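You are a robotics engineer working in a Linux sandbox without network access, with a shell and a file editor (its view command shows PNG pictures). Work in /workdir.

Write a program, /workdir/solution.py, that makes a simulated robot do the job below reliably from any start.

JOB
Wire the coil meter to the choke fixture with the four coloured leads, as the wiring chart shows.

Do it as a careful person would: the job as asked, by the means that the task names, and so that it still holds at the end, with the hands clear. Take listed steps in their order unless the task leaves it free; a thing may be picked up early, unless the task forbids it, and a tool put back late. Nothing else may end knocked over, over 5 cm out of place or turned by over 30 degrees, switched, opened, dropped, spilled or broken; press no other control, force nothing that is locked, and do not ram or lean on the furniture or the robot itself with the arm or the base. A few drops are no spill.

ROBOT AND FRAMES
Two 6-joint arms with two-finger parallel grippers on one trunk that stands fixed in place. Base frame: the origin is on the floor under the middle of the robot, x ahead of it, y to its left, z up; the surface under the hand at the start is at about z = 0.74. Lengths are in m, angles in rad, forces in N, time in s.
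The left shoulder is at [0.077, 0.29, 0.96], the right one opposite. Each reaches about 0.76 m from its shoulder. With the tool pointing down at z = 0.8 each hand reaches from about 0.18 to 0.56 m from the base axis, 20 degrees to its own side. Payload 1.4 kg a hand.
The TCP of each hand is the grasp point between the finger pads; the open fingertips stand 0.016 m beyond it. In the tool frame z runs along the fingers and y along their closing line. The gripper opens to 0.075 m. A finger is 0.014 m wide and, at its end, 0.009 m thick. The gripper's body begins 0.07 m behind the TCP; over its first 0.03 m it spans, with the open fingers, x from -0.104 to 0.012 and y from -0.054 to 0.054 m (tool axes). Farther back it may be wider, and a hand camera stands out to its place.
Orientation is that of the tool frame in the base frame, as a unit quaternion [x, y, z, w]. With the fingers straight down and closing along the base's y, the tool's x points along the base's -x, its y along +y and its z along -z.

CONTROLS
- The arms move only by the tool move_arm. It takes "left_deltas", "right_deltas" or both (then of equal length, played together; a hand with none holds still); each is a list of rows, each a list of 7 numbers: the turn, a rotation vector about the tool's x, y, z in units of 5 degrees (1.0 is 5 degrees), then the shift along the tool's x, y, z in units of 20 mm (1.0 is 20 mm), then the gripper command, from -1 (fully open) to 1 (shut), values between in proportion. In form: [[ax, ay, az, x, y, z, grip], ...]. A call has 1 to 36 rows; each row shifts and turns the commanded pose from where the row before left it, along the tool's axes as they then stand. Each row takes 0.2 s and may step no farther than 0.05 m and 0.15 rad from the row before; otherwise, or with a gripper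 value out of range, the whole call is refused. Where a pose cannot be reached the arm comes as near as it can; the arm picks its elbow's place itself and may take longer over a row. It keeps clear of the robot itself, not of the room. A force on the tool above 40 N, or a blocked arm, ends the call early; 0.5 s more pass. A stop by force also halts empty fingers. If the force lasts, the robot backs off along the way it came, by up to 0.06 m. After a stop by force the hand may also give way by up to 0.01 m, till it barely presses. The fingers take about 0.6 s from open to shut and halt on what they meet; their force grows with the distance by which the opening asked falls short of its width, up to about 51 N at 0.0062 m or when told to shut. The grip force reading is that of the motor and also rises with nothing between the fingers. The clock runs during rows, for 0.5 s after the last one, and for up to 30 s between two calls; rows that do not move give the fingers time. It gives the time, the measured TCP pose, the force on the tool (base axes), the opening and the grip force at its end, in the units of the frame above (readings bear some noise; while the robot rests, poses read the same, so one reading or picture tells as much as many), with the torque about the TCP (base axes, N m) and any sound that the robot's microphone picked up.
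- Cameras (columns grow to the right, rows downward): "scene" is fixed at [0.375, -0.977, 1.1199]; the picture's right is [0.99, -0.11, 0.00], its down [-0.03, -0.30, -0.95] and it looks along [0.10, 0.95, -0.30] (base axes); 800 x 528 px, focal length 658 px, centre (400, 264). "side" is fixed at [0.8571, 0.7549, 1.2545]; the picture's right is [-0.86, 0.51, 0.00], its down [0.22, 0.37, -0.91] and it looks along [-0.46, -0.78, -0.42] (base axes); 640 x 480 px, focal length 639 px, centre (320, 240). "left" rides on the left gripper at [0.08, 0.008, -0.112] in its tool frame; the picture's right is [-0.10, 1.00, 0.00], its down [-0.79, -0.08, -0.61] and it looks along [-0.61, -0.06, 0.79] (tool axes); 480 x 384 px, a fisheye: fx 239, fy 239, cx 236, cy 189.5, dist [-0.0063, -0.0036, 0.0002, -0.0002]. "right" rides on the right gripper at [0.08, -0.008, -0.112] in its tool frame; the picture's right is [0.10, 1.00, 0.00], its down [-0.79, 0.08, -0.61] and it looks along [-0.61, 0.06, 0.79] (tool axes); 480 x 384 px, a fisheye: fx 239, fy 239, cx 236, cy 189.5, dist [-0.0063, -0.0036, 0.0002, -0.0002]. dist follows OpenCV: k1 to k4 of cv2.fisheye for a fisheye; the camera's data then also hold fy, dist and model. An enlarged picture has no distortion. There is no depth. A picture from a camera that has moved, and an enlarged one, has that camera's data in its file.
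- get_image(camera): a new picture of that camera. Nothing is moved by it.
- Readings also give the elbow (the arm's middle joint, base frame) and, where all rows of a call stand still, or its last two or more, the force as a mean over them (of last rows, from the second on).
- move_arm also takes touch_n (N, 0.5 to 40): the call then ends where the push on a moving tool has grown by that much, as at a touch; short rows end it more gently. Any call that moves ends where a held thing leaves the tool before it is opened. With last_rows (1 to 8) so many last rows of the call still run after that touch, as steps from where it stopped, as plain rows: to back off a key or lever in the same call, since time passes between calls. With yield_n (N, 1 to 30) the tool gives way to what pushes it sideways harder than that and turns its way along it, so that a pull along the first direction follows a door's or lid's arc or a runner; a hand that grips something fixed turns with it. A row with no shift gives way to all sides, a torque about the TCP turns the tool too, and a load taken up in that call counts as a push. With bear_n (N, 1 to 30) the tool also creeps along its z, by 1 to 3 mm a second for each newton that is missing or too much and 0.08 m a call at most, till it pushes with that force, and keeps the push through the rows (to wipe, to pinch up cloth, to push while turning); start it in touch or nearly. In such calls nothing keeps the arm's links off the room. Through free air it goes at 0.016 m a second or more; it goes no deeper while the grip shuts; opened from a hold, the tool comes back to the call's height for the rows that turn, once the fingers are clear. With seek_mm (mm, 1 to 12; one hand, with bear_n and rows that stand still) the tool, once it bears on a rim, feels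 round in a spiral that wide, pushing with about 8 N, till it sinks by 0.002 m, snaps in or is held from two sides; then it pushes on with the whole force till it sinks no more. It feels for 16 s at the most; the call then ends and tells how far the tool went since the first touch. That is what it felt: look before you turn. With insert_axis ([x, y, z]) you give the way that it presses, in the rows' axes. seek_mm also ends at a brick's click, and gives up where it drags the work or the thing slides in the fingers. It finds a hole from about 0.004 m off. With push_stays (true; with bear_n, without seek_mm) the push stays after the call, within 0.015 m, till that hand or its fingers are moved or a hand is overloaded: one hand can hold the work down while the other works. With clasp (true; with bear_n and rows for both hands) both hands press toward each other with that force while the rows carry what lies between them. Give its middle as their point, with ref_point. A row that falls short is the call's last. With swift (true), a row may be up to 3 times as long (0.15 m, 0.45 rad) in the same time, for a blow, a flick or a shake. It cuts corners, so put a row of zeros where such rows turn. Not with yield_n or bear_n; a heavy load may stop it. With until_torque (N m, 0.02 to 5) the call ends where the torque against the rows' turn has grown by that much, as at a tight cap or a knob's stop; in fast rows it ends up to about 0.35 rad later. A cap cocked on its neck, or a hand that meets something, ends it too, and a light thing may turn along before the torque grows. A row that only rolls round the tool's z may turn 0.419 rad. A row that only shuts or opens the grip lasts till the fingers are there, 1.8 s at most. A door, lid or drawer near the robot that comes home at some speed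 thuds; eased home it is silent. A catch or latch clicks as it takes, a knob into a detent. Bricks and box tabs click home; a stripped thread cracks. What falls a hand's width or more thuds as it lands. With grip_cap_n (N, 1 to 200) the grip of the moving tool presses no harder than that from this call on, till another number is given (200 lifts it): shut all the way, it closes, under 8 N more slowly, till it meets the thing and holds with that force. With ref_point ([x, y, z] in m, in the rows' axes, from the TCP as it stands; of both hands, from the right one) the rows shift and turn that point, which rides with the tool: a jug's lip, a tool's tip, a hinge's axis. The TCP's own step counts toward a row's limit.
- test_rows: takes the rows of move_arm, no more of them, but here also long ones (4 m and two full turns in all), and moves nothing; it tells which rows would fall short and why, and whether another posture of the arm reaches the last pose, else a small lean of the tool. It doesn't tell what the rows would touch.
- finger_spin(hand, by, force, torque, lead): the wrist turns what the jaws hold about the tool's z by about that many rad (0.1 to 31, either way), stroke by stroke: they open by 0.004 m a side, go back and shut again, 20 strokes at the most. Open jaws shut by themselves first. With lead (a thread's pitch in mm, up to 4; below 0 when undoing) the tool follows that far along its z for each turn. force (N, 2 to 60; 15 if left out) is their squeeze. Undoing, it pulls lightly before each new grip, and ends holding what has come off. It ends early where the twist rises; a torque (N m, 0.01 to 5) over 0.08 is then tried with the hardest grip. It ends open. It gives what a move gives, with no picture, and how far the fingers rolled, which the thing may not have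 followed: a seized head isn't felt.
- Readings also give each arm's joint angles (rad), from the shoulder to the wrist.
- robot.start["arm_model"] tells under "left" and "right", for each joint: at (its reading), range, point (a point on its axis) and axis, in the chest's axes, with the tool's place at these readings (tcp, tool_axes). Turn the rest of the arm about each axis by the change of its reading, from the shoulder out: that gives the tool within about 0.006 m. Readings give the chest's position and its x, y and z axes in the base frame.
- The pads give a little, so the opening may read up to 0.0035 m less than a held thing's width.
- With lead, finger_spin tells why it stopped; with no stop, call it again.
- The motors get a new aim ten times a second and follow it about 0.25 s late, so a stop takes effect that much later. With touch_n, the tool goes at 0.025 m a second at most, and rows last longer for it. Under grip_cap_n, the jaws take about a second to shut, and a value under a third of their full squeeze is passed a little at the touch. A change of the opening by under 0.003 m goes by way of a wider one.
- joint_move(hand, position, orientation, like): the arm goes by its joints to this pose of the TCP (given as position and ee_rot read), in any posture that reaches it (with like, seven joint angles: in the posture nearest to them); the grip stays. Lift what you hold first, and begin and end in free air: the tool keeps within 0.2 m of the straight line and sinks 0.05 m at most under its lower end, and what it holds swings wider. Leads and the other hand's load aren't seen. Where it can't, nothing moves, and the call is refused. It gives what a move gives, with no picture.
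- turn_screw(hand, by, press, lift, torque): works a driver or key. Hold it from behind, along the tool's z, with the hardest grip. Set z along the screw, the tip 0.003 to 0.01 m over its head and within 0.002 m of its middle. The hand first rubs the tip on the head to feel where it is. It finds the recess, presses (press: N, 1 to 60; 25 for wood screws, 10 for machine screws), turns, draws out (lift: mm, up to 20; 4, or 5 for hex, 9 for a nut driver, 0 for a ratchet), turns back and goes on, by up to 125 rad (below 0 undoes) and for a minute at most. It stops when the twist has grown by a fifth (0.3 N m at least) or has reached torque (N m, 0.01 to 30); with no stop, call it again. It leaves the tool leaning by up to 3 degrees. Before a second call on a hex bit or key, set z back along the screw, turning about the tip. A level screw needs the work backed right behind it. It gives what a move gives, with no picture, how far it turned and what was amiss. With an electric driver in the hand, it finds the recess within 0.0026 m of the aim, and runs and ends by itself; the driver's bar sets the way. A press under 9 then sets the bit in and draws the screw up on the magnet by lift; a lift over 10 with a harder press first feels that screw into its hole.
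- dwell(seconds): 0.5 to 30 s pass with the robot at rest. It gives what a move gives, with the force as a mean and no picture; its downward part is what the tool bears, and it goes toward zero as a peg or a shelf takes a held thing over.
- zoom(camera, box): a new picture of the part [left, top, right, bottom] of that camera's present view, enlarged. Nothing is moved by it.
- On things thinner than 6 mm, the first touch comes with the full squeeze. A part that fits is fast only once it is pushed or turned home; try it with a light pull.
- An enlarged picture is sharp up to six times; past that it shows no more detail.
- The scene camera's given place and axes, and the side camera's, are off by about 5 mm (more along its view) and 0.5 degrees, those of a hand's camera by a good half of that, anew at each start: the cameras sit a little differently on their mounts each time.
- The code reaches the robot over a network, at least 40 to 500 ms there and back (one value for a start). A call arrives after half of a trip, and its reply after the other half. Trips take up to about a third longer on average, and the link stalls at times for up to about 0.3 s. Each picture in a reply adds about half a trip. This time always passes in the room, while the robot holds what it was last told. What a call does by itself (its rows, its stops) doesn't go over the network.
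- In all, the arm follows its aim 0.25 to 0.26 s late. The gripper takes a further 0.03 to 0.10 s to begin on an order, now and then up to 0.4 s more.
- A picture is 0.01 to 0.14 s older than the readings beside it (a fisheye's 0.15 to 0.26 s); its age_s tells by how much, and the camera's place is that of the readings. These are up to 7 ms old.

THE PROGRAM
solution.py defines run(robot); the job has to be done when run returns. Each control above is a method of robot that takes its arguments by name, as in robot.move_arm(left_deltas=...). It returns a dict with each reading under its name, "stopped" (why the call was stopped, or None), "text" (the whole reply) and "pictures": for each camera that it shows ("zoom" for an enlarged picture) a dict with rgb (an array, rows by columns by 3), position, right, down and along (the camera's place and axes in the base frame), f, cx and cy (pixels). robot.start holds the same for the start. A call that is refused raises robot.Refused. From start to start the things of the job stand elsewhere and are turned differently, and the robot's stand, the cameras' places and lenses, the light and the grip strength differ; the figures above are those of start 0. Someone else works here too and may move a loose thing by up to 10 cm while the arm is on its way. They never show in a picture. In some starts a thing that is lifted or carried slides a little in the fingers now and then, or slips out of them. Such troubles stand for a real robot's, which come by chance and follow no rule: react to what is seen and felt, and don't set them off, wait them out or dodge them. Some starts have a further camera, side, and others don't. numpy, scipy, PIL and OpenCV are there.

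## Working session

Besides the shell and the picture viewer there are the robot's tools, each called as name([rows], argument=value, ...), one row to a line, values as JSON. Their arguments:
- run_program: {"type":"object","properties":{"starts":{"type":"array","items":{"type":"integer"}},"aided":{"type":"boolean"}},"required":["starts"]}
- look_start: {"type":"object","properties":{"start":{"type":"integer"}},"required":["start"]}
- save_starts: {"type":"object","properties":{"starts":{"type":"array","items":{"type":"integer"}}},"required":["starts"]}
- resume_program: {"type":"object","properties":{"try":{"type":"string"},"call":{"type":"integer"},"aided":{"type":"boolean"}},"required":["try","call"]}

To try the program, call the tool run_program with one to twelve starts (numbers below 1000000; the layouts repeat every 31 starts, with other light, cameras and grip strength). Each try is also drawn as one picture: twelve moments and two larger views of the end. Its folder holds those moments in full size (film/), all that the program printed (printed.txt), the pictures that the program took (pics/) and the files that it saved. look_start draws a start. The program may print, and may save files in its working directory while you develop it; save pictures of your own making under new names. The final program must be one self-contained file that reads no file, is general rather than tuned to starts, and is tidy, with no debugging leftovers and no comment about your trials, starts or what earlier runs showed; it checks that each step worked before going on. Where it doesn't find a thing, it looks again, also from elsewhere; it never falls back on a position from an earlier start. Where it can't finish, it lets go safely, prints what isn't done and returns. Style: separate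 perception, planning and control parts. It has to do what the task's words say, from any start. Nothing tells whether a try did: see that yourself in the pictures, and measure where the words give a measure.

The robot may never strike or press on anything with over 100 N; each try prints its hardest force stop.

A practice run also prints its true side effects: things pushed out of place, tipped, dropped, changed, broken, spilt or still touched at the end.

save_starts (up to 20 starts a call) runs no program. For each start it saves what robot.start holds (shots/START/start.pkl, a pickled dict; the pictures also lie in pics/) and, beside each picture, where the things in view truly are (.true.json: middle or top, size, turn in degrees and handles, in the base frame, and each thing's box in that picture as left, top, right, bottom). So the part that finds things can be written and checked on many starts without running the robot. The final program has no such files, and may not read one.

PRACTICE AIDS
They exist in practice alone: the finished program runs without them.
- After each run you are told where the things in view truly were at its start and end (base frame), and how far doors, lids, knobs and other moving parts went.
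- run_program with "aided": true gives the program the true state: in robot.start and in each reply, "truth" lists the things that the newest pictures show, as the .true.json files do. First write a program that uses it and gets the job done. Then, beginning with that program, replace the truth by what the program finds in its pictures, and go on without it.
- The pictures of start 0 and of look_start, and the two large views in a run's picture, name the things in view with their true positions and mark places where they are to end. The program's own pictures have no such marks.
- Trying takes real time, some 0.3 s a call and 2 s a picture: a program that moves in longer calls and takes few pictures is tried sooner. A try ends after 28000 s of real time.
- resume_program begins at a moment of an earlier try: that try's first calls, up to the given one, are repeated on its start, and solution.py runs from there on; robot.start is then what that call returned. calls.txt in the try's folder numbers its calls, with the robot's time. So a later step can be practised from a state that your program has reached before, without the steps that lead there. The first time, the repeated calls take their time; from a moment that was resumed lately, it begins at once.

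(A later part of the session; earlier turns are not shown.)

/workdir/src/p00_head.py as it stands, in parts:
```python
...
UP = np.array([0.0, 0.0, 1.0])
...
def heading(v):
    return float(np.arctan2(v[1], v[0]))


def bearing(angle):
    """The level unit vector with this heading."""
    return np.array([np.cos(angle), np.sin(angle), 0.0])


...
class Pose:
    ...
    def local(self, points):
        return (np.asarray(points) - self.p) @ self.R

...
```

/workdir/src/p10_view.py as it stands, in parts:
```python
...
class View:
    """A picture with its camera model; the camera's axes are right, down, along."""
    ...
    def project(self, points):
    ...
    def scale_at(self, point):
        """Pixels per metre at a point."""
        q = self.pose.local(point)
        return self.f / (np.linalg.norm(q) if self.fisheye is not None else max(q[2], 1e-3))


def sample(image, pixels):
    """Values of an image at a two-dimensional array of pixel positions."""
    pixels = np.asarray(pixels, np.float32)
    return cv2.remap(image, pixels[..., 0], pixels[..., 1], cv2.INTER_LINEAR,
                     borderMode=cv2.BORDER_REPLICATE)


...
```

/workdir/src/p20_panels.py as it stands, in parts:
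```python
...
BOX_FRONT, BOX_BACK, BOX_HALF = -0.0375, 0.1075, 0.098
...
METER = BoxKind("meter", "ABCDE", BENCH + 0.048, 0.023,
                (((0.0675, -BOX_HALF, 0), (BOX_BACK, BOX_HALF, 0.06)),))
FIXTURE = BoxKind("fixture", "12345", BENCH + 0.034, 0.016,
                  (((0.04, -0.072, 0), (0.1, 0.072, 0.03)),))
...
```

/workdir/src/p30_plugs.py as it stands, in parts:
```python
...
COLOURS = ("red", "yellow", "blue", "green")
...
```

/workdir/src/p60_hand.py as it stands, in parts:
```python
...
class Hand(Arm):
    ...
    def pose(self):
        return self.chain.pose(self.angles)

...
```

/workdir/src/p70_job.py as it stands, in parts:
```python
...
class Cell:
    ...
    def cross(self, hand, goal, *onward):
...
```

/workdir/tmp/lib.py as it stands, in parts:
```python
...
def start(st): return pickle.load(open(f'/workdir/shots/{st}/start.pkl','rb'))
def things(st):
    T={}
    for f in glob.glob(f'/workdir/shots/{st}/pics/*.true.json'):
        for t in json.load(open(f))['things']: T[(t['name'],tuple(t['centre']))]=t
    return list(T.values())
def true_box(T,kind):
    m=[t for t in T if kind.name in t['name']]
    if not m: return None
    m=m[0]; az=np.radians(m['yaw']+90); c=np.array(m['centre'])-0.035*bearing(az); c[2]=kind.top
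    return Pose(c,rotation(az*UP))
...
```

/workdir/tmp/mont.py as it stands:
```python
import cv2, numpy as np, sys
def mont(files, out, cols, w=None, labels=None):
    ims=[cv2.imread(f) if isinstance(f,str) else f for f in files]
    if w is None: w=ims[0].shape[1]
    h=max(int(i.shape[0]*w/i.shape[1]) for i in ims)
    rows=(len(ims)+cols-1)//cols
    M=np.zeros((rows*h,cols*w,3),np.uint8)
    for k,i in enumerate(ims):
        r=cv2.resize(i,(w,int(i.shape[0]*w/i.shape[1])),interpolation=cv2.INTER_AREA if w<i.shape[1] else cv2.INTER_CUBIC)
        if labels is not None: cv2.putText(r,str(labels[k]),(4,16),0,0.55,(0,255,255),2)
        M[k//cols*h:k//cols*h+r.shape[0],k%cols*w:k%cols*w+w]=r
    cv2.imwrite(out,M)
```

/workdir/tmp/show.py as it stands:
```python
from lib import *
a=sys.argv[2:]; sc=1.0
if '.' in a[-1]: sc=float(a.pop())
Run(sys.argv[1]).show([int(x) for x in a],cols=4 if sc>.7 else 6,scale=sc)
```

```bash
cd /workdir; awk -F'[# ]' '$2>=24 && $2<=112' runs/013_start1/log.txt | grep -v -E "observe|track|go_to|noticed" | cut -c1-170; awk -F'[# ]' '$2>=484 && $2<=506' runs/013_start18/log.txt | grep -v -E "observe|track|go_to|noticed" | cut -c1-170
```

```text
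#24 39s PICK yellow meter (left [0.407 0.370 0.746] (0.000 False) ([0.362 0.353 0.746] 165.0)) (([0.425 0.413 0.746] -101.0 90) ([0.417 0.370 0.746] -101.0 90))
#25 42s play left 6 [0.421 0.367 0.796] lag [1.5 4.8 -3.3 3.0 3.1 -6.8] F (-1.100 0.000 0.500) w 0.030 
#26 42s take False 2.1 0.031 39.5 0.620 [0.405 0.370 0.746]
#27 44s play left 4 [0.419 0.367 0.773] lag [0.9 6.7 2.1 -3.8 4.7 -4.8] F (-0.800 -0.300 0.500) w 0.030 
#28 44s take False 0.952 0.374 16.5 0.237 [0.405 0.370 0.746]
#29 46s play left 5 [0.418 0.368 0.754] lag [-0.3 6.3 4.5 -7.3 5.2 1.1] F (0.100 -0.500 -0.100) w 0.030 
#30 47s play left 3 [0.419 0.368 0.753] lag [1.5 12.3 5.9 -14.6 5.2 0.9] F (-1.300 0.100 2.0) w 0.030 
#31 47s take True 1.458 0.375 0.000 0.472 [0.406 0.370 0.743]
#32 48s play left 1 [0.419 0.369 0.753] lag [2.0 9.8 10.4 -17.5 0.8 3.4] F (-0.500 0.500 -0.100) w 0.011 
#33 50s play left 7 [0.375 0.351 0.765] lag [-1.9 8.2 5.7 -5.6 -4.7 -4.3] F (0.400 -0.700 0.700) w 0.011 
#34 52s play left 4 [0.373 0.349 0.754] lag [-0.8 8.9 1.9 -4.1 -5.2 -4.0] F (-0.600 0.500 0.900) w 0.011 
#35 53s play left 3 [0.373 0.350 0.753] lag [-2.1 13.7 5.0 -24.3 -4.7 -5.2] F (-1.000 -0.700 2.8) w 0.011 
#36 54s play left 1 [0.371 0.345 0.754] lag [-6.2 15.9 2.2 -29.9 12.3 -11.1] F (-0.700 -1.200 4.7) w 0.024 
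#37 55s play left 5 [0.369 0.345 0.781] lag [-2.1 -9.2 2.5 -1.6 -3.7 -4.2] F (0.000 -1.100 -1.100) w 0.024 
#38 57s play left 7 [0.374 0.349 0.845] lag [-5.0 -9.3 7.1 -2.7 0.6 1.4] F (1.500 0.300 0.000) w 0.024 
#40 57s PICK yellow meter (left [0.361 0.352 0.746] (-0.559 False) None) (([0.425 0.414 0.747] -99.0 90) ([0.371 0.350 0.746] -100.0 90))
#41 61s play left 10 [0.383 0.349 0.799] lag [3.1 3.8 -1.5 5.4 2.5 -4.4] F (-2.3 0.300 0.400) w 0.030 
#42 61s take False 3.0 3.9 41.9 1.114 [0.358 0.351 0.746]
#43 62s play left 4 [0.379 0.347 0.775] lag [4.6 7.0 3.9 -4.6 0.9 -7.2] F (0.400 -0.900 0.900) w 0.030 
#44 62s take False 0.406 0.865 17.3 0.287 [0.358 0.350 0.746]
#45 64s play left 5 [0.379 0.346 0.758] lag [5.2 7.9 3.6 -19.3 -5.3 -3.3] F (-1.300 -0.700 2.3) w 0.030 
#46 64s take True 0.782 0.281 0.000 0.754 [0.358 0.350 0.747]
#47 65s play left 1 [0.379 0.347 0.758] lag [4.2 9.7 -0.2 -14.4 -11.8 0.2] F (1.200 0.600 1.700) w 0.011 
#48 70s play left 21 [0.438 0.095 0.860] lag [4.7 4.3 2.9 -11.0 7.4 -3.9] F (-0.100 -0.900 1.100) w 0.011 
#49 70s held 0.979 False 0.818 [0.192 -0.273 0.082] [1.3 0.7 0.0]
#49 70s stand yellow meter tip [-1.7 0.4 36.7] lean [-0.646 0.306] (([0.443 0.407 0.747] -150.0 90) ([0.454 0.101 0.851] -91.0 2))
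#50 73s play left 4 [0.438 0.095 0.836] lag [3.4 9.1 3.0 -17.1 6.9 1.3] F (0.500 -0.500 0.700) w 0.011 
#51 73s held 0.973 False 0.864 [0.112 -0.240 0.055] [1.8 0.4 -0.0]
#51 73s stand yellow meter tip [-1.3 -0.6 13.7] lean [-0.055 0.078] (([0.443 0.407 0.747] -150.0 90) ([0.455 0.100 0.828] -90.0 2))
#52 75s play left 3 [0.438 0.096 0.826] lag [-1.0 7.4 1.5 -11.6 1.8 -0.4] F (0.600 -1.000 0.700) w 0.011 
#53 75s held 0.983 False 0.833 [-0.092 0.298 0.004] [1.3 -0.4 -0.0]
#53 75s stand yellow meter tip [-0.9 -0.2 2.9] lean [0.185 0.000] (([0.443 0.407 0.747] -150.0 90) ([0.455 0.100 0.817] -90.0 2))
#54 80s play left 19 [0.443 0.095 0.821] lag [-0.2 18.0 0.1 13.7 -4.5 1.2] F (-1.300 0.500 4.1) w 0.011 
#55 80s held 0.982 False 0.833 [0.001 0.234 -0.869] [-0.316 0.003 -0.000]
#55 80s stand yellow meter tip [5.2 -1.4 0.1] lean [2.0 -0.9] (([0.443 0.407 0.747] -150.0 90) ([0.459 0.098 0.814] -89.0 6))
#56 82s play left 4 [0.442 0.096 0.823] lag [0.2 -8.9 -4.5 1.4 0.7 0.1] F (1.000 -2.1 -1.400) w 0.011 
#57 82s held 0.986 False 0.825 [0.043 -0.070 -0.014] [0.051 0.162 -0.000]
#57 82s stand yellow meter tip [4.2 -0.6 1.0] lean [1.7 -0.6] (([0.443 0.407 0.747] -150.0 90) ([0.459 0.099 0.815] -89.0 7))
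#58 84s play left 3 [0.434 0.096 0.827] lag [1.9 -3.4 0.2 0.7 -4.1 0.2] F (1.200 -0.100 -1.500) w 0.011 
#59 84s held 0.991 False 0.881 [0.098 -0.144 0.328] [0.550 0.373 0.000]
#59 84s stand yellow meter tip [-4.5 0.6 3.9] lean [0.113 -0.107] (([0.443 0.407 0.747] -150.0 90) ([0.451 0.102 0.819] -90.0 8))
#60 89s play left 19 [0.438 0.095 0.821] lag [-0.4 13.6 0.4 10.4 -12.4 0.7] F (-0.200 -0.400 1.500) w 0.011 
#61 89s held 0.988 False 0.857 [0.034 0.154 -0.427] [-0.086 0.131 -0.000]
#61 89s stand yellow meter tip [0.752 -0.777 -0.282] lean [1.7 -0.8] (([0.443 0.407 0.747] -150.0 90) ([0.455 0.100 0.814] -89.0 8))
#62 92s play left 4 [0.437 0.094 0.825] lag [2.7 -6.8 -0.8 -7.1 2.1 0.5] F (-0.100 -0.400 -1.200) w 0.011 
#63 92s held 0.988 False 0.816 [0.159 -0.053 0.075] [0.303 0.608 -0.000]
#63 92s stand yellow meter tip [-0.0 -2.1 2.2] lean [1.212 -0.749] (([0.443 0.407 0.747] -150.0 90) ([0.454 0.098 0.816] -90.0 8))
#64 93s play left 3 [0.442 0.096 0.826] lag [0.6 -5.3 -3.0 -1.8 0.1 -7.4] F (-0.800 0.300 -0.100) w 0.011 
#65 93s held 0.986 False 0.850 [0.097 0.048 0.048] [0.361 0.369 0.000]
#65 93s stand yellow meter tip [3.4 -0.8 4.0] lean [0.222 -0.215] (([0.443 0.407 0.747] -149.0 90) ([0.458 0.099 0.818] -89.0 9))
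#66 98s play left 20 [0.444 0.096 0.819] lag [-3.0 15.3 -3.2 5.4 -11.9 3.9] F (-4.1 0.600 5.1) w 0.011 
#67 98s held 0.992 False 0.825 [0.067 -0.006 -0.818] [-0.065 0.257 0.000]
#67 98s stand yellow meter tip [6.2 -0.3 -0.7] lean [1.7 -0.1] (([0.443 0.406 0.747] -149.0 90) ([0.460 0.099 0.813] -90.0 13))
#68 101s play left 3 [0.443 0.096 0.824] lag [0.5 -7.9 -3.2 -2.4 -1.0 -7.8] F (0.400 -0.500 -0.500) w 0.011 
#69 101s held 0.992 False 0.842 [0.132 0.081 0.300] [-0.270 0.502 0.000]
#69 101s stand yellow meter tip [5.8 0.2 1.5] lean [1.5 0.0] (([0.443 0.406 0.747] -149.0 90) ([0.460 0.099 0.816] -90.0 13))
#70 103s play left 3 [0.429 0.097 0.827] lag [-0.1 -4.4 3.8 -1.8 -0.5 1.7] F (0.500 0.000 -1.000) w 0.011 
#71 103s held 0.993 False 0.850 [0.287 -0.088 0.734] [0.093 1.098 -0.000]
#71 103s stand yellow meter tip [-8.3 -1.1 4.1] lean [0.251 -0.022] (([0.443 0.406 0.747] -148.0 90) ([0.446 0.101 0.819] -90.0 14))
#72 104s play left 2 [0.430 0.098 0.826] lag [-0.4 -4.6 3.7 2.4 1.8 1.5] F (0.400 0.200 0.600) w 0.011 
#73 104s held 0.995 False 0.925 [0.347 -0.008 -0.138] [0.4 1.3 0.0]
#73 104s stand yellow meter tip [-8.4 -0.2 4.1] lean [0.251 -0.044] (([0.443 0.406 0.747] -148.0 90) ([0.446 0.101 0.819] -90.0 14))
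#74 110s play left 19 [0.433 0.097 0.821] lag [-3.0 16.2 0.8 12.0 -10.8 4.3] F (-1.700 0.900 2.4) w 0.011 
#75 110s held 0.996 False 0.800 [0.100 -0.024 -0.503] [-0.161 0.381 0.000]
#75 110s stand yellow meter tip [-3.5 -0.7 -0.0] lean [1.9 -0.6] (([0.443 0.406 0.747] -148.0 90) ([0.450 0.100 0.814] -89.0 13))
#76 111s play left 4 [0.432 0.098 0.823] lag [-0.6 -9.8 2.1 -8.9 -1.7 -2.3] F (-0.600 -0.600 -0.600) w 0.011 
#77 111s held 0.994 False 0.842 [0.222 -0.044 0.172] [-0.039 0.849 0.000]
#77 111s stand yellow meter tip [-5.0 -0.0 1.2] lean [1.4 -0.2] (([0.443 0.406 0.747] -148.0 90) ([0.449 0.101 0.816] -89.0 13))
#78 113s play left 3 [0.446 0.096 0.828] lag [-2.1 2.8 -1.9 -1.5 -5.1 -3.6] F (-1.000 0.400 0.300) w 0.011 
#79 113s held 0.993 False 0.895 [0.332 -0.070 0.019] [0.577 1.267 -0.000]
#79 113s stand yellow meter tip [8.0 -0.3 6.1] lean [0.465 -0.190] (([0.443 0.406 0.747] -148.0 90) ([0.462 0.099 0.820] -90.0 14))
#80 115s play left 2 [0.444 0.097 0.824] lag [-3.1 2.2 -4.6 0.5 -2.4 2.0] F (-1.000 1.000 -0.500) w 0.011 
#81 115s held 0.993 False 0.842 [0.156 0.218 -0.374] [-0.050 0.597 0.000]
#81 115s stand yellow meter tip [6.5 1.0 2.7] lean [-0.017 0.093] (([0.443 0.406 0.747] -148.0 90) ([0.461 0.100 0.817] -90.0 15))
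#82 120s play left 19 [0.445 0.096 0.819] lag [-5.6 22.9 -7.2 0.4 -10.3 -0.5] F (-5.4 1.700 6.2) w 0.011 
#83 120s held 0.996 False 0.789 [0.076 -0.088 -0.363] [-0.168 0.290 -0.000]
#83 120s stand yellow meter tip [7.6 0.3 -1.0] lean [1.078 -0.412] (([0.442 0.406 0.747] -148.0 90) ([0.462 0.099 0.812] -90.0 17))
#84 122s play left 5 [0.445 0.096 0.850] lag [-2.5 -2.3 -3.4 -3.5 -1.6 -2.7] F (0.300 -0.100 -1.100) w 0.011 
#85 128s play left 22 [0.356 0.232 0.767] lag [3.1 13.0 3.0 -4.5 -0.4 2.4] F (0.000 -0.500 3.1) w 0.011 
#86 129s play left 4 [0.355 0.231 0.766] lag [1.4 41.8 -3.1 -22.4 12.8 6.6] F (0.100 0.600 6.0) w 0.011 
#87 130s play left 1 [0.355 0.231 0.768] lag [2.7 45.8 -4.2 -25.5 14.7 6.3] F (0.400 -0.100 -0.400) w 0.024 
#88 132s play left 5 [0.352 0.231 0.795] lag [-0.0 -3.1 -8.0 3.9 4.4 -4.3] F (0.300 0.800 -0.100) w 0.024 
#89 135s play left 10 [0.345 0.234 0.845] lag [5.0 -9.6 6.0 -6.0 7.7 -3.3] F (1.000 -0.100 0.100) w 0.024 
#92 135s PICK yellow meter (left [0.337 0.231 0.746] (-0.559 False) None) (([0.439 0.396 0.747] -131.0 90) ([0.351 0.234 0.747] -91.0 87))
#93 138s play left 11 [0.359 0.229 0.799] lag [-3.7 10.9 -4.9 4.9 -1.3 -2.6] F (0.200 0.200 0.100) w 0.030 
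#94 138s take False 4.0 2.2 41.7 1.064 [0.334 0.232 0.746]
#95 140s play left 4 [0.355 0.232 0.774] lag [-5.5 9.6 -3.9 0.6 -4.0 -3.2] F (0.600 0.400 -0.200) w 0.030 
#96 140s take False 1.012 0.236 16.3 0.314 [0.334 0.232 0.746]
#97 142s play left 5 [0.354 0.232 0.768] lag [-3.1 27.0 -3.2 -41.8 3.9 -3.4] F (-2.5 0.000 5.9) w 0.030 
#98 142s take False 2.0 0.120 10.3 1.172 [0.334 0.232 0.746]
#99 143s play left 2 [0.354 0.232 0.768] lag [-2.7 24.9 5.6 -44.5 10.1 5.3] F (0.200 0.100 3.9) w 0.030 
#100 143s take False 1.951 0.059 10.3 1.297 [0.334 0.233 0.746]
#101 144s play left 2 [0.354 0.232 0.768] lag [-1.4 27.1 2.4 -41.6 10.2 5.6] F (-0.200 -1.000 5.1) w 0.030 
#102 144s take False 2.0 0.174 10.3 1.210 [0.334 0.232 0.746]
#103 145s play left 2 [0.354 0.232 0.768] lag [-0.1 25.0 5.4 -44.3 10.4 5.8] F (1.400 -1.500 4.7) w 0.030 
#104 145s take False 2.1 0.287 10.3 1.307 [0.334 0.232 0.746]
#105 146s play left 2 [0.353 0.231 0.768] lag [0.1 25.7 4.1 -43.5 11.2 4.5] F (1.000 -0.900 4.0) w 0.030 
#106 146s take False 2.2 0.449 10.3 1.307 [0.334 0.232 0.746]
#107 147s play left 2 [0.353 0.231 0.768] lag [0.2 26.0 3.3 -43.1 11.6 3.9] F (0.300 -0.300 4.6) w 0.030 
#108 149s play left 5 [0.353 0.231 0.794] lag [-2.3 -7.0 -5.9 13.0 4.7 -3.1] F (-0.100 0.800 -0.500) w 0.030 
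#109 151s play left 10 [0.344 0.234 0.846] lag [-0.5 -3.7 -1.8 -1.6 2.0 -3.8] F (2.7 -0.500 -0.400) w 0.030 
#112 151s PICK yellow meter (left [0.337 0.231 0.746] (-0.559 False) None) (([0.439 0.396 0.747] -131.0 90) ([0.351 0.234 0.747] -91.0 87))
#484 826s play right 5 [0.423 -0.026 0.825] lag [5.4 -18.8 1.3 8.3 3.7 6.2] F (1.100 1.200 0.700) w 0.026 
#484 826s DONE green meter -0.001 (([0.453 -0.007 0.800] -68.0 0) ([0.414 -0.329 0.751] 150.0 72))
#485 830s play right 20 [0.226 -0.496 0.992] lag [-5.0 -0.5 -9.1 15.4 -8.7 -1.3] F (1.500 0.000 0.600) w 0.026 
#486 834s play left 14 [0.421 0.239 0.849] lag [8.7 8.6 2.5 -2.5 4.8 10.1] F (-0.300 0.100 -0.800) w 0.024 
#488 834s PICK blue meter (left [0.410 0.240 0.746] (0.000 False) ([0.342 0.243 0.746] 180.0)) (([0.433 0.277 0.747] -115.0 90) ([0.411 0.239 0.747] -120.0 90))
#489 839s play left 8 [0.420 0.231 0.795] lag [3.6 6.7 -8.2 7.4 -0.3 -2.4] F (-0.600 0.900 -0.900) w 0.030 
#490 839s take False 0.810 2.5 38.4 0.294 [0.410 0.240 0.746]
#491 841s play left 4 [0.423 0.232 0.772] lag [-1.1 3.0 5.2 -4.9 0.5 1.3] F (0.900 -0.100 0.900) w 0.030 
#492 841s take False 1.807 1.454 16.1 0.744 [0.410 0.242 0.746]
#493 844s play left 5 [0.422 0.234 0.755] lag [-4.1 6.5 1.3 -3.1 -0.5 5.1] F (-0.700 -0.500 0.700) w 0.030 
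#494 845s play left 2 [0.422 0.234 0.754] lag [-3.0 13.5 -2.7 -12.2 1.4 0.3] F (-1.400 0.000 1.700) w 0.030 
#495 845s take True 1.144 1.177 0.000 0.228 [0.412 0.241 0.744]
#496 847s play left 1 [0.423 0.233 0.754] lag [-2.1 11.5 3.0 -15.9 5.4 1.2] F (-0.100 -1.000 1.000) w 0.011 
#497 850s play left 13 [0.391 0.233 0.767] lag [1.2 10.7 28.3 103.3 27.2 3.3] F (4.9 -1.700 -0.100) w 0.011 
#498 852s play left 7 [0.381 0.238 0.756] lag [-3.0 21.2 35.7 172.1 23.9 -0.9] F (5.5 -3.3 -0.100) w 0.011 
#499 854s play left 2 [0.381 0.238 0.755] lag [-7.7 30.7 37.5 160.7 17.8 2.5] F (6.0 -1.700 3.8) w 0.011 
#500 855s play left 1 [0.368 0.239 0.755] lag [-8.4 29.9 29.8 120.8 21.1 0.8] F (-1.000 0.100 0.600) w 0.024 (stops so far: 1, the hardest at 40 N stopped in row 1 (left 
#501 857s play left 4 [0.370 0.239 0.782] lag [-1.8 2.6 15.1 105.2 19.0 4.5] F (-1.300 -0.100 0.200) w 0.024 (stops so far: 1, the hardest at 40 N)
#502 858s play left 5 [0.353 0.246 0.841] lag [8.7 19.9 -22.9 138.1 21.2 0.1] F (1.100 0.100 0.000) w 0.024 (stops so far: 1, the hardest at 40 N)
#504 858s PICK blue meter (left [0.370 0.235 0.746] (0.000 False) ([0.342 0.243 0.746] 180.0)) (([0.428 0.280 0.747] -110.0 90) ([0.372 0.236 0.747] -107.0 88))
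#505 862s play left 6 [0.400 0.227 0.805] lag [9.0 35.4 9.2 91.6 15.0 4.6] F (-2.0 0.600 -0.100) w 0.030 (stops so far: 1, the hardest at 40 N)
#506 862s take False 17.0 2.2 49.3 3.2 [0.370 0.235 0.746]
```

```bash
cd /workdir/tmp; cat > t20.py <<'E'
from lib import *
for st in range(31):
    s=start(st); P=s['pictures']
    v=View(P['scene']); T=things(st); m=true_box(T,METER); f=true_box(T,FIXTURE)
    print(st,v.pose.p,v.pose.R[:,2],round(v.f),v.size,'side' in P and View(P['side']).pose.p, m.p[:2], round(heading(m.R[:,0])*57.3), f.p[:2], round(heading(f.R[:,0])*57.3), 'px/mm %.2f'%(v.scale_at(m.p)*6e-3))
E
python t20.py
```

```text
0 [ 0.375 -0.977  1.12 ] [ 0.103  0.949 -0.298] 658 [800 528] [0.857 0.755 1.254] [0.452 0.065] 0 [ 0.403 -0.165] -11 px/mm 3.60
1 [ 0.081 -0.905  1.156] [ 0.397  0.828 -0.396] 634 [800 528] [0.081 0.809 1.253] [0.452 0.065] 0 [ 0.394 -0.158] -6 px/mm 3.47
2 [ 0.311 -0.909  1.072] [ 0.108  0.958 -0.267] 632 [800 528] [0.488 0.99  1.072] [0.403 0.165] 0 [ 0.36  -0.069] -1 px/mm 3.40
3 [0.626 0.028 2.235] [-0.133 -0.02  -0.991] 725 [800 528] [0.112 0.895 1.131] [0.502 0.115] 0 [ 0.478 -0.111] 5 px/mm 3.00
4 [1.03  0.436 1.537] [-0.579 -0.47  -0.666] 708 [800 528] [ 0.178 -0.943  1.23 ] [0.502 0.065] 0 [ 0.48  -0.158] -25 px/mm 4.34
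5 [0.785 0.229 1.821] [-0.347 -0.239 -0.907] 648 [800 528] [ 0.309 -0.847  1.213] [0.502 0.115] 0 [ 0.458 -0.113] -14 px/mm 3.66
6 [-0.025 -0.75   1.122] [ 0.618  0.707 -0.342] 686 [800 528] [ 0.145 -1.606  1.274] [0.502 0.115] 0 [ 0.543 -0.118] -3 px/mm 3.91
7 [0.734 0.178 2.212] [-0.246 -0.115 -0.962] 725 [800 528] [ 0.171 -0.858  1.234] [0.502 0.115] 0 [ 0.444 -0.104] -31 px/mm 3.03
8 [0.068 0.828 1.121] [ 0.472 -0.833 -0.288] 680 [800 528] [ 0.154 -0.95   1.12 ] [0.502 0.065] 0 [ 0.498 -0.17 ] -9 px/mm 4.35
9 [ 0.041 -0.875  1.174] [ 0.483  0.778 -0.402] 666 [800 528] [0.149 0.753 1.174] [0.453 0.015] 0 [ 0.409 -0.207] -17 px/mm 3.82
10 [ 0.65  -0.086  1.89 ] [-0.244  0.031 -0.969] 715 [800 528] [ 0.057 -1.22   1.45 ] [0.402 0.065] 0 [ 0.453 -0.155] -5 px/mm 3.79
11 [ 0.162 -0.737  1.113] [ 0.301  0.9   -0.315] 603 [800 528] [0.274 1.04  1.113] [0.402 0.215] 0 [ 0.456 -0.013] 5 px/mm 3.51
12 [-0.156 -0.865  1.076] [ 0.627  0.728 -0.278] 725 [800 528] [0.325 0.872 1.172] [0.452 0.065] 0 [ 0.45  -0.158] -13 px/mm 3.82
13 [ 0.073 -0.883  1.27 ] [ 0.4    0.769 -0.498] 603 [800 528] [-0.247  1.877  1.707] [0.453 0.015] 0 [ 0.395 -0.216] 0 px/mm 3.34
14 [ 0.595 -0.007  1.889] [-0.168  0.022 -0.986] 682 [800 528] [ 0.126 -0.819  1.162] [0.453 0.115] 0 [ 0.5   -0.105] -1 px/mm 3.68
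15 [ 0.364 -0.89   1.193] [ 0.1    0.923 -0.371] 646 [800 528] [0.54  0.908 1.291] [0.452 0.115] 0 [ 0.464 -0.121] -10 px/mm 3.56
16 [0.688 0.394 1.852] [-0.261 -0.28  -0.924] 493 [800 528] [0.023 0.933 1.218] [0.452 0.165] 0 [ 0.457 -0.048] 0 px/mm 2.67
17 [ 0.745 -0.131  1.89 ] [-0.243  0.02  -0.97 ] 676 [800 528] [ 0.418 -0.995  1.252] [0.502 0.015] 0 [ 0.479 -0.212] 1 px/mm 3.59
18 [ 0.13  -0.909  1.242] [ 0.347  0.799 -0.492] 657 [800 528] [0.034 0.762 1.242] [0.452 0.065] 0 [ 0.437 -0.155] -13 px/mm 3.54
19 [1.023 0.821 1.288] [-0.549 -0.681 -0.485] 694 [800 528] [0.283 0.37  1.828] [0.552 0.215] 0 [ 0.505 -0.018] -13 px/mm 4.55
20 [ 0.398 -0.992  1.096] [ 0.052  0.957 -0.287] 635 [800 528] [0.861 0.764 1.252] [0.453 0.065] 0 [ 0.38  -0.163] -4 px/mm 3.46
21 [ 0.689 -0.025  1.804] [-0.334  0.075 -0.94 ] 684 [800 528] [-0.07  -0.762  1.186] [0.403 0.165] 0 [ 0.399 -0.073] -6 px/mm 3.86
22 [-0.088 -0.734  1.133] [ 0.528  0.785 -0.323] 725 [800 528] [0.475 1.057 1.141] [0.402 0.215] 0 [0.366 0.   ] -2 px/mm 3.90
23 [-0.072 -0.672  1.111] [ 0.577  0.743 -0.339] 725 [800 528] [-0.001  0.824  1.228] [0.503 0.215] 0 [ 0.497 -0.015] 7 px/mm 3.95
24 [0.134 0.956 1.169] [ 0.356 -0.861 -0.362] 632 [800 528] [ 0.16  -0.708  1.169] [0.503 0.215] 0 [ 0.51  -0.017] -10 px/mm 4.18
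25 [ 0.086 -0.803  1.222] [ 0.431  0.774 -0.463] 712 [800 528] [0.099 1.176 1.329] [0.503 0.115] 0 [ 0.477 -0.118] -20 px/mm 3.91
26 [ 0.676 -0.017  1.859] [-0.224 -0.037 -0.974] 694 [800 528] [ 0.141 -0.885  1.252] [0.502 0.065] 0 [ 0.515 -0.173] -9 px/mm 3.86
27 [0.629 0.133 1.878] [-0.249 -0.084 -0.965] 714 [800 528] [-0.016  0.885  1.121] [0.452 0.165] 0 [ 0.442 -0.073] 5 px/mm 3.92
28 [0.702 0.248 1.844] [-0.288 -0.143 -0.947] 580 [800 528] [-0.215 -1.345  1.463] [0.453 0.215] 0 [ 0.469 -0.02 ] -6 px/mm 3.23
29 [0.89  0.684 1.402] [-0.464 -0.649 -0.603] 615 [800 528] [ 0.075 -0.871  1.078] [0.502 0.115] 0 [ 0.497 -0.112] 2 px/mm 4.01
30 [ 0.101 -0.836  1.118] [ 0.45   0.832 -0.325] 594 [800 528] [0.798 0.829 1.277] [0.453 0.115] 0 [ 0.443 -0.116] -13 px/mm 3.37
```

```bash
cd /workdir/tmp; python show.py 013_start18 13 487 488 495 503 504 511 518 0.8; cp a.png b.png; python show.py 013_start1 90 91 98 441 447 449 456 460 0.8; python - <<'E'
import cv2,numpy as np
cv2.imwrite('/workdir/tmp/a.png',np.vstack([cv2.imread('/workdir/tmp/b.png'),cv2.imread('/workdir/tmp/a.png')]))
E
cat /workdir/runs/013_start18/printed.txt | head; sed -n 495,503p /workdir/runs/013_start18/calls.txt
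```

```text
Not done: dev limit
gaps {('yellow', 'meter'): np.float64(-1.5), ('green', 'meter'): np.float64(-1.0)} cpu 79.464286846
495 845.2 s zoom
496 846.7 s move_arm
497 850.2 s move_arm
498 852.5 s move_arm
499 853.8 s move_arm
500 855.0 s move_arm
501 856.7 s move_arm
502 858.5 s move_arm
503 858.9 s get_image
```

View /workdir/tmp/a.png

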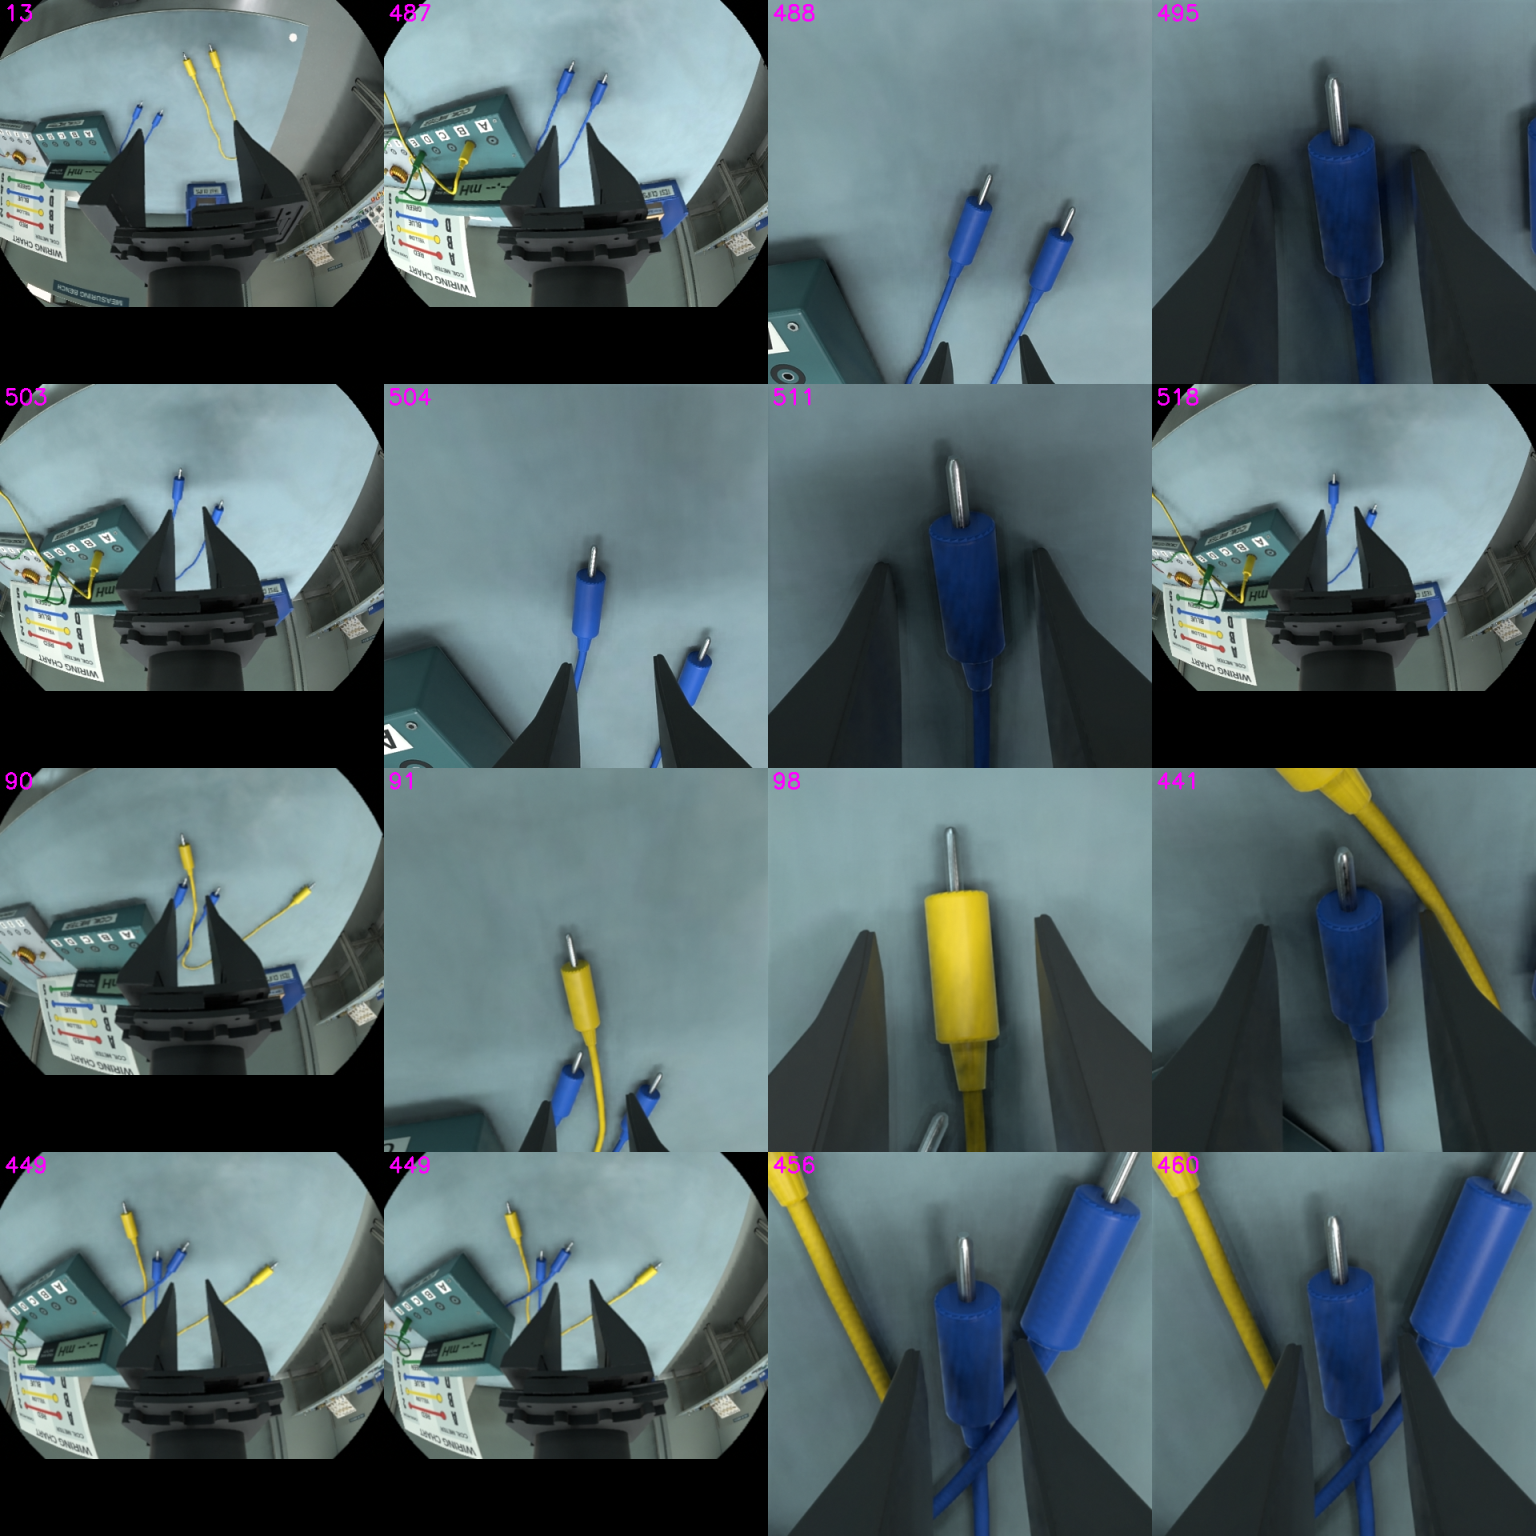

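```bash
cd /workdir/tmp; cat t15.py; cat > t21.py <<'E'
from lib import *
for st in range(31):
    T=things(st); m=true_box(T,METER); f=true_box(T,FIXTURE)
    out=[]
    for c in COLOURS:
        P=[t for t in T if t['name']==c+' plug']; L=[t for t in T if t['name']==c+' lead']
        if len(P)<2: out.append(c+'?'); continue
        mid=np.mean([p['centre'] for p in P],axis=0); h=np.radians(P[0]['yaw']-90)
        pts=[mid-bearing(h)*s+np.cross(UP,bearing(h))*w for s in np.arange(0.03,0.29,0.01) for w in (-.022,.022)]
        for k,b in ((METER,m),(FIXTURE,f)):
            q=b.local(np.array(pts)); ins=(q[:,0]>BOX_FRONT)&(q[:,0]<BOX_BACK)&(np.abs(q[:,1])<BOX_HALF)
            if ins.sum(): out.append(f"{c} {k.name} n={ins.sum()} leadz={L[0]['centre'][2] if L else None} size={L[0].get('size') if L else None}")
    print(st,out,[ (t['centre'][2],t.get('tilt')) for t in T if 'meter' in t['name'] or 'fixture' in t['name']])
E
python t21.py
```

```text
from lib import *
tiles=[]
COL={'red':(0,0,255),'yellow':(0,200,220),'blue':(255,0,0),'green':(0,160,0)}
def P(p): return (int(200-p[1]*300),int(290-p[0]*300))
for st in range(31):
    T=things(st); im=np.full((290,400,3),255,np.uint8)
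    cv2.rectangle(im,P((0.14,.42)),P((0,-.42)),(90,90,90),-1)
    for x in (0.2,.3,.4,.5,.6): cv2.line(im,P((x,.7)),P((x,-.7)),(230,230,230))
    for y in (.29,-.29): cv2.circle(im,P((.077,y)),3,(0,255,255),-1)
    for k in KINDS:
        b=true_box(T,k)
        if b is None: continue
        cv2.polylines(im,[np.array([P(b.apply([x,y,0])) for x,y in ((BOX_FRONT,-.098),(BOX_FRONT,.098),(BOX_BACK,.098),(BOX_BACK,-.098))])],True,(0,0,0))
        for i in range(5): cv2.circle(im,P(b.apply(socket_place(i))),2,(0,0,0))
    for t in T:
        c=np.array(t['centre'])
        if 'plug' in t['name']:
            h=bearing(np.radians(t['yaw']-90)); cv2.line(im,P(c-h*.025),P(c+h*.01),COL[t['name'].split()[0]],3); cv2.line(im,P(c),P(c+h*.03),(0,0,0),1)
        elif 'lead' in t['name']: cv2.circle(im,P(c),3,COL[t['name'].split()[0]],1)
        elif 'chart' in t['name'] or 'bin' in t['name']:
            a=np.radians(t['yaw']); R=rotation(a*UP); s=np.array(t['size'])/2
            cv2.polylines(im,[np.array([P(c+R@[i*s[0],j*s[1],0]) for i,j in ((1,1),(1,-1),(-1,-1),(-1,1))])],True,(200,0,200))
    cv2.putText(im,str(st),(5,20),0,.7,(0,0,0),2); cv2.rectangle(im,(0,0),(399,289),(0,0,0)); tiles.append(im)
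mont(tiles[:16],'a.png',4); mont(tiles[16:],'b.png',4)
print([t for t in things(0) if 'chart' in t['name'] or 'bin' in t['name']], set(t['name'] for st in range(31) for t in things(st)))
0 ['blue meter n=15 leadz=0.743 size=None'] [(0.794, 0), (0.771, 0)]
1 ['blue meter n=7 leadz=0.743 size=None'] [(0.794, 0), (0.771, 0)]
2 ['red fixture n=15 leadz=0.743 size=None'] [(0.771, 0), (0.794, 0)]
3 ['blue meter n=24 leadz=0.743 size=None'] [(0.771, 0), (0.795, 0)]
4 ['red fixture n=13 leadz=0.743 size=None', 'blue meter n=14 leadz=0.743 size=None'] [(0.772, 0), (0.794, 0)]
5 ['blue meter n=14 leadz=0.743 size=None'] [(0.772, 0), (0.794, 0)]
6 ['red fixture n=34 leadz=0.743 size=None'] [(0.794, 0), (0.771, 0)]
7 ['blue meter n=29 leadz=0.797 size=None'] [(0.771, 0), (0.794, 0)]
8 [] [(0.771, 0), (0.794, 0)]
9 ['red fixture n=24 leadz=0.743 size=None'] [(0.772, 0), (0.794, 0)]
10 ['blue meter n=7 leadz=0.743 size=None'] [(0.794, 0), (0.771, 0)]
11 ['red fixture n=10 leadz=0.744 size=None'] [(0.794, 0), (0.771, 0)]
12 [] [(0.794, 0), (0.771, 0)]
13 ['blue meter n=7 leadz=0.743 size=None'] [(0.771, 0), (0.794, 0)]
14 ['red fixture n=20 leadz=0.743 size=None', 'blue meter n=31 leadz=0.743 size=None'] [(0.795, 0), (0.772, 0)]
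15 ['blue meter n=29 leadz=0.743 size=None'] [(0.795, 0), (0.771, 0)]
16 ['blue meter n=24 leadz=0.743 size=None'] [(0.794, 0), (0.771, 0)]
17 ['blue meter n=30 leadz=0.743 size=None'] [(0.771, 0), (0.794, 0)]
18 ['blue meter n=2 leadz=0.743 size=None'] [(0.771, 0), (0.794, 0)]
19 ['blue meter n=31 leadz=0.743 size=None'] [(0.794, 0), (0.771, 0)]
20 ['red fixture n=17 leadz=0.743 size=None', 'blue meter n=15 leadz=0.743 size=None'] [(0.772, 0), (0.794, 0)]
21 [] [(0.794, 0), (0.771, 0)]
22 ['blue meter n=6 leadz=0.743 size=None'] [(0.794, 0), (0.771, 0)]
23 ['blue meter n=30 leadz=0.743 size=None'] [(0.794, 0), (0.771, 0)]
24 ['red fixture n=29 leadz=0.743 size=None', 'blue meter n=25 leadz=0.769 size=None', 'green fixture n=22 leadz=0.743 size=None'] [(0.773, 1), (0.794, 0)]
25 [] [(0.771, 0), (0.794, 0)]
26 [] [(0.771, 0), (0.794, 0)]
27 [] [(0.771, 0), (0.794, 0)]
28 ['blue meter n=19 leadz=0.743 size=None'] [(0.794, 0), (0.771, 0)]
29 ['red fixture n=29 leadz=0.743 size=None'] [(0.794, 0), (0.772, 0)]
30 ['blue meter n=31 leadz=0.743 size=None'] [(0.794, 0), (0.771, 0)]
```

```bash
cd /workdir/tmp; cat > t22.py <<'E'
from lib import *
T=[]
for st in (3,7,14,16,17,4,5,10,28,21,26,27):
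    v=View(start(st)['pictures']['scene']); m=true_box(things(st),METER)
    xs=np.arange(0.45,-0.3,-0.0015)+m.p[0]-0.1; ys=np.arange(0.45,-0.62,-0.0017)+m.p[1]
    X,Y=np.meshgrid(xs[:420],ys,indexing='ij'); im=sample(v.rgb,v.project(np.stack([X,Y,0*X+0.745],-1)))[:,:,::-1].clip(0,255).astype(np.uint8).copy()
    cv2.putText(im,str(st),(5,25),0,.9,(255,0,255),2); T.append(im)
mont(T,'a.png',3)
E
python t22.py
```

```text
(no output)
```

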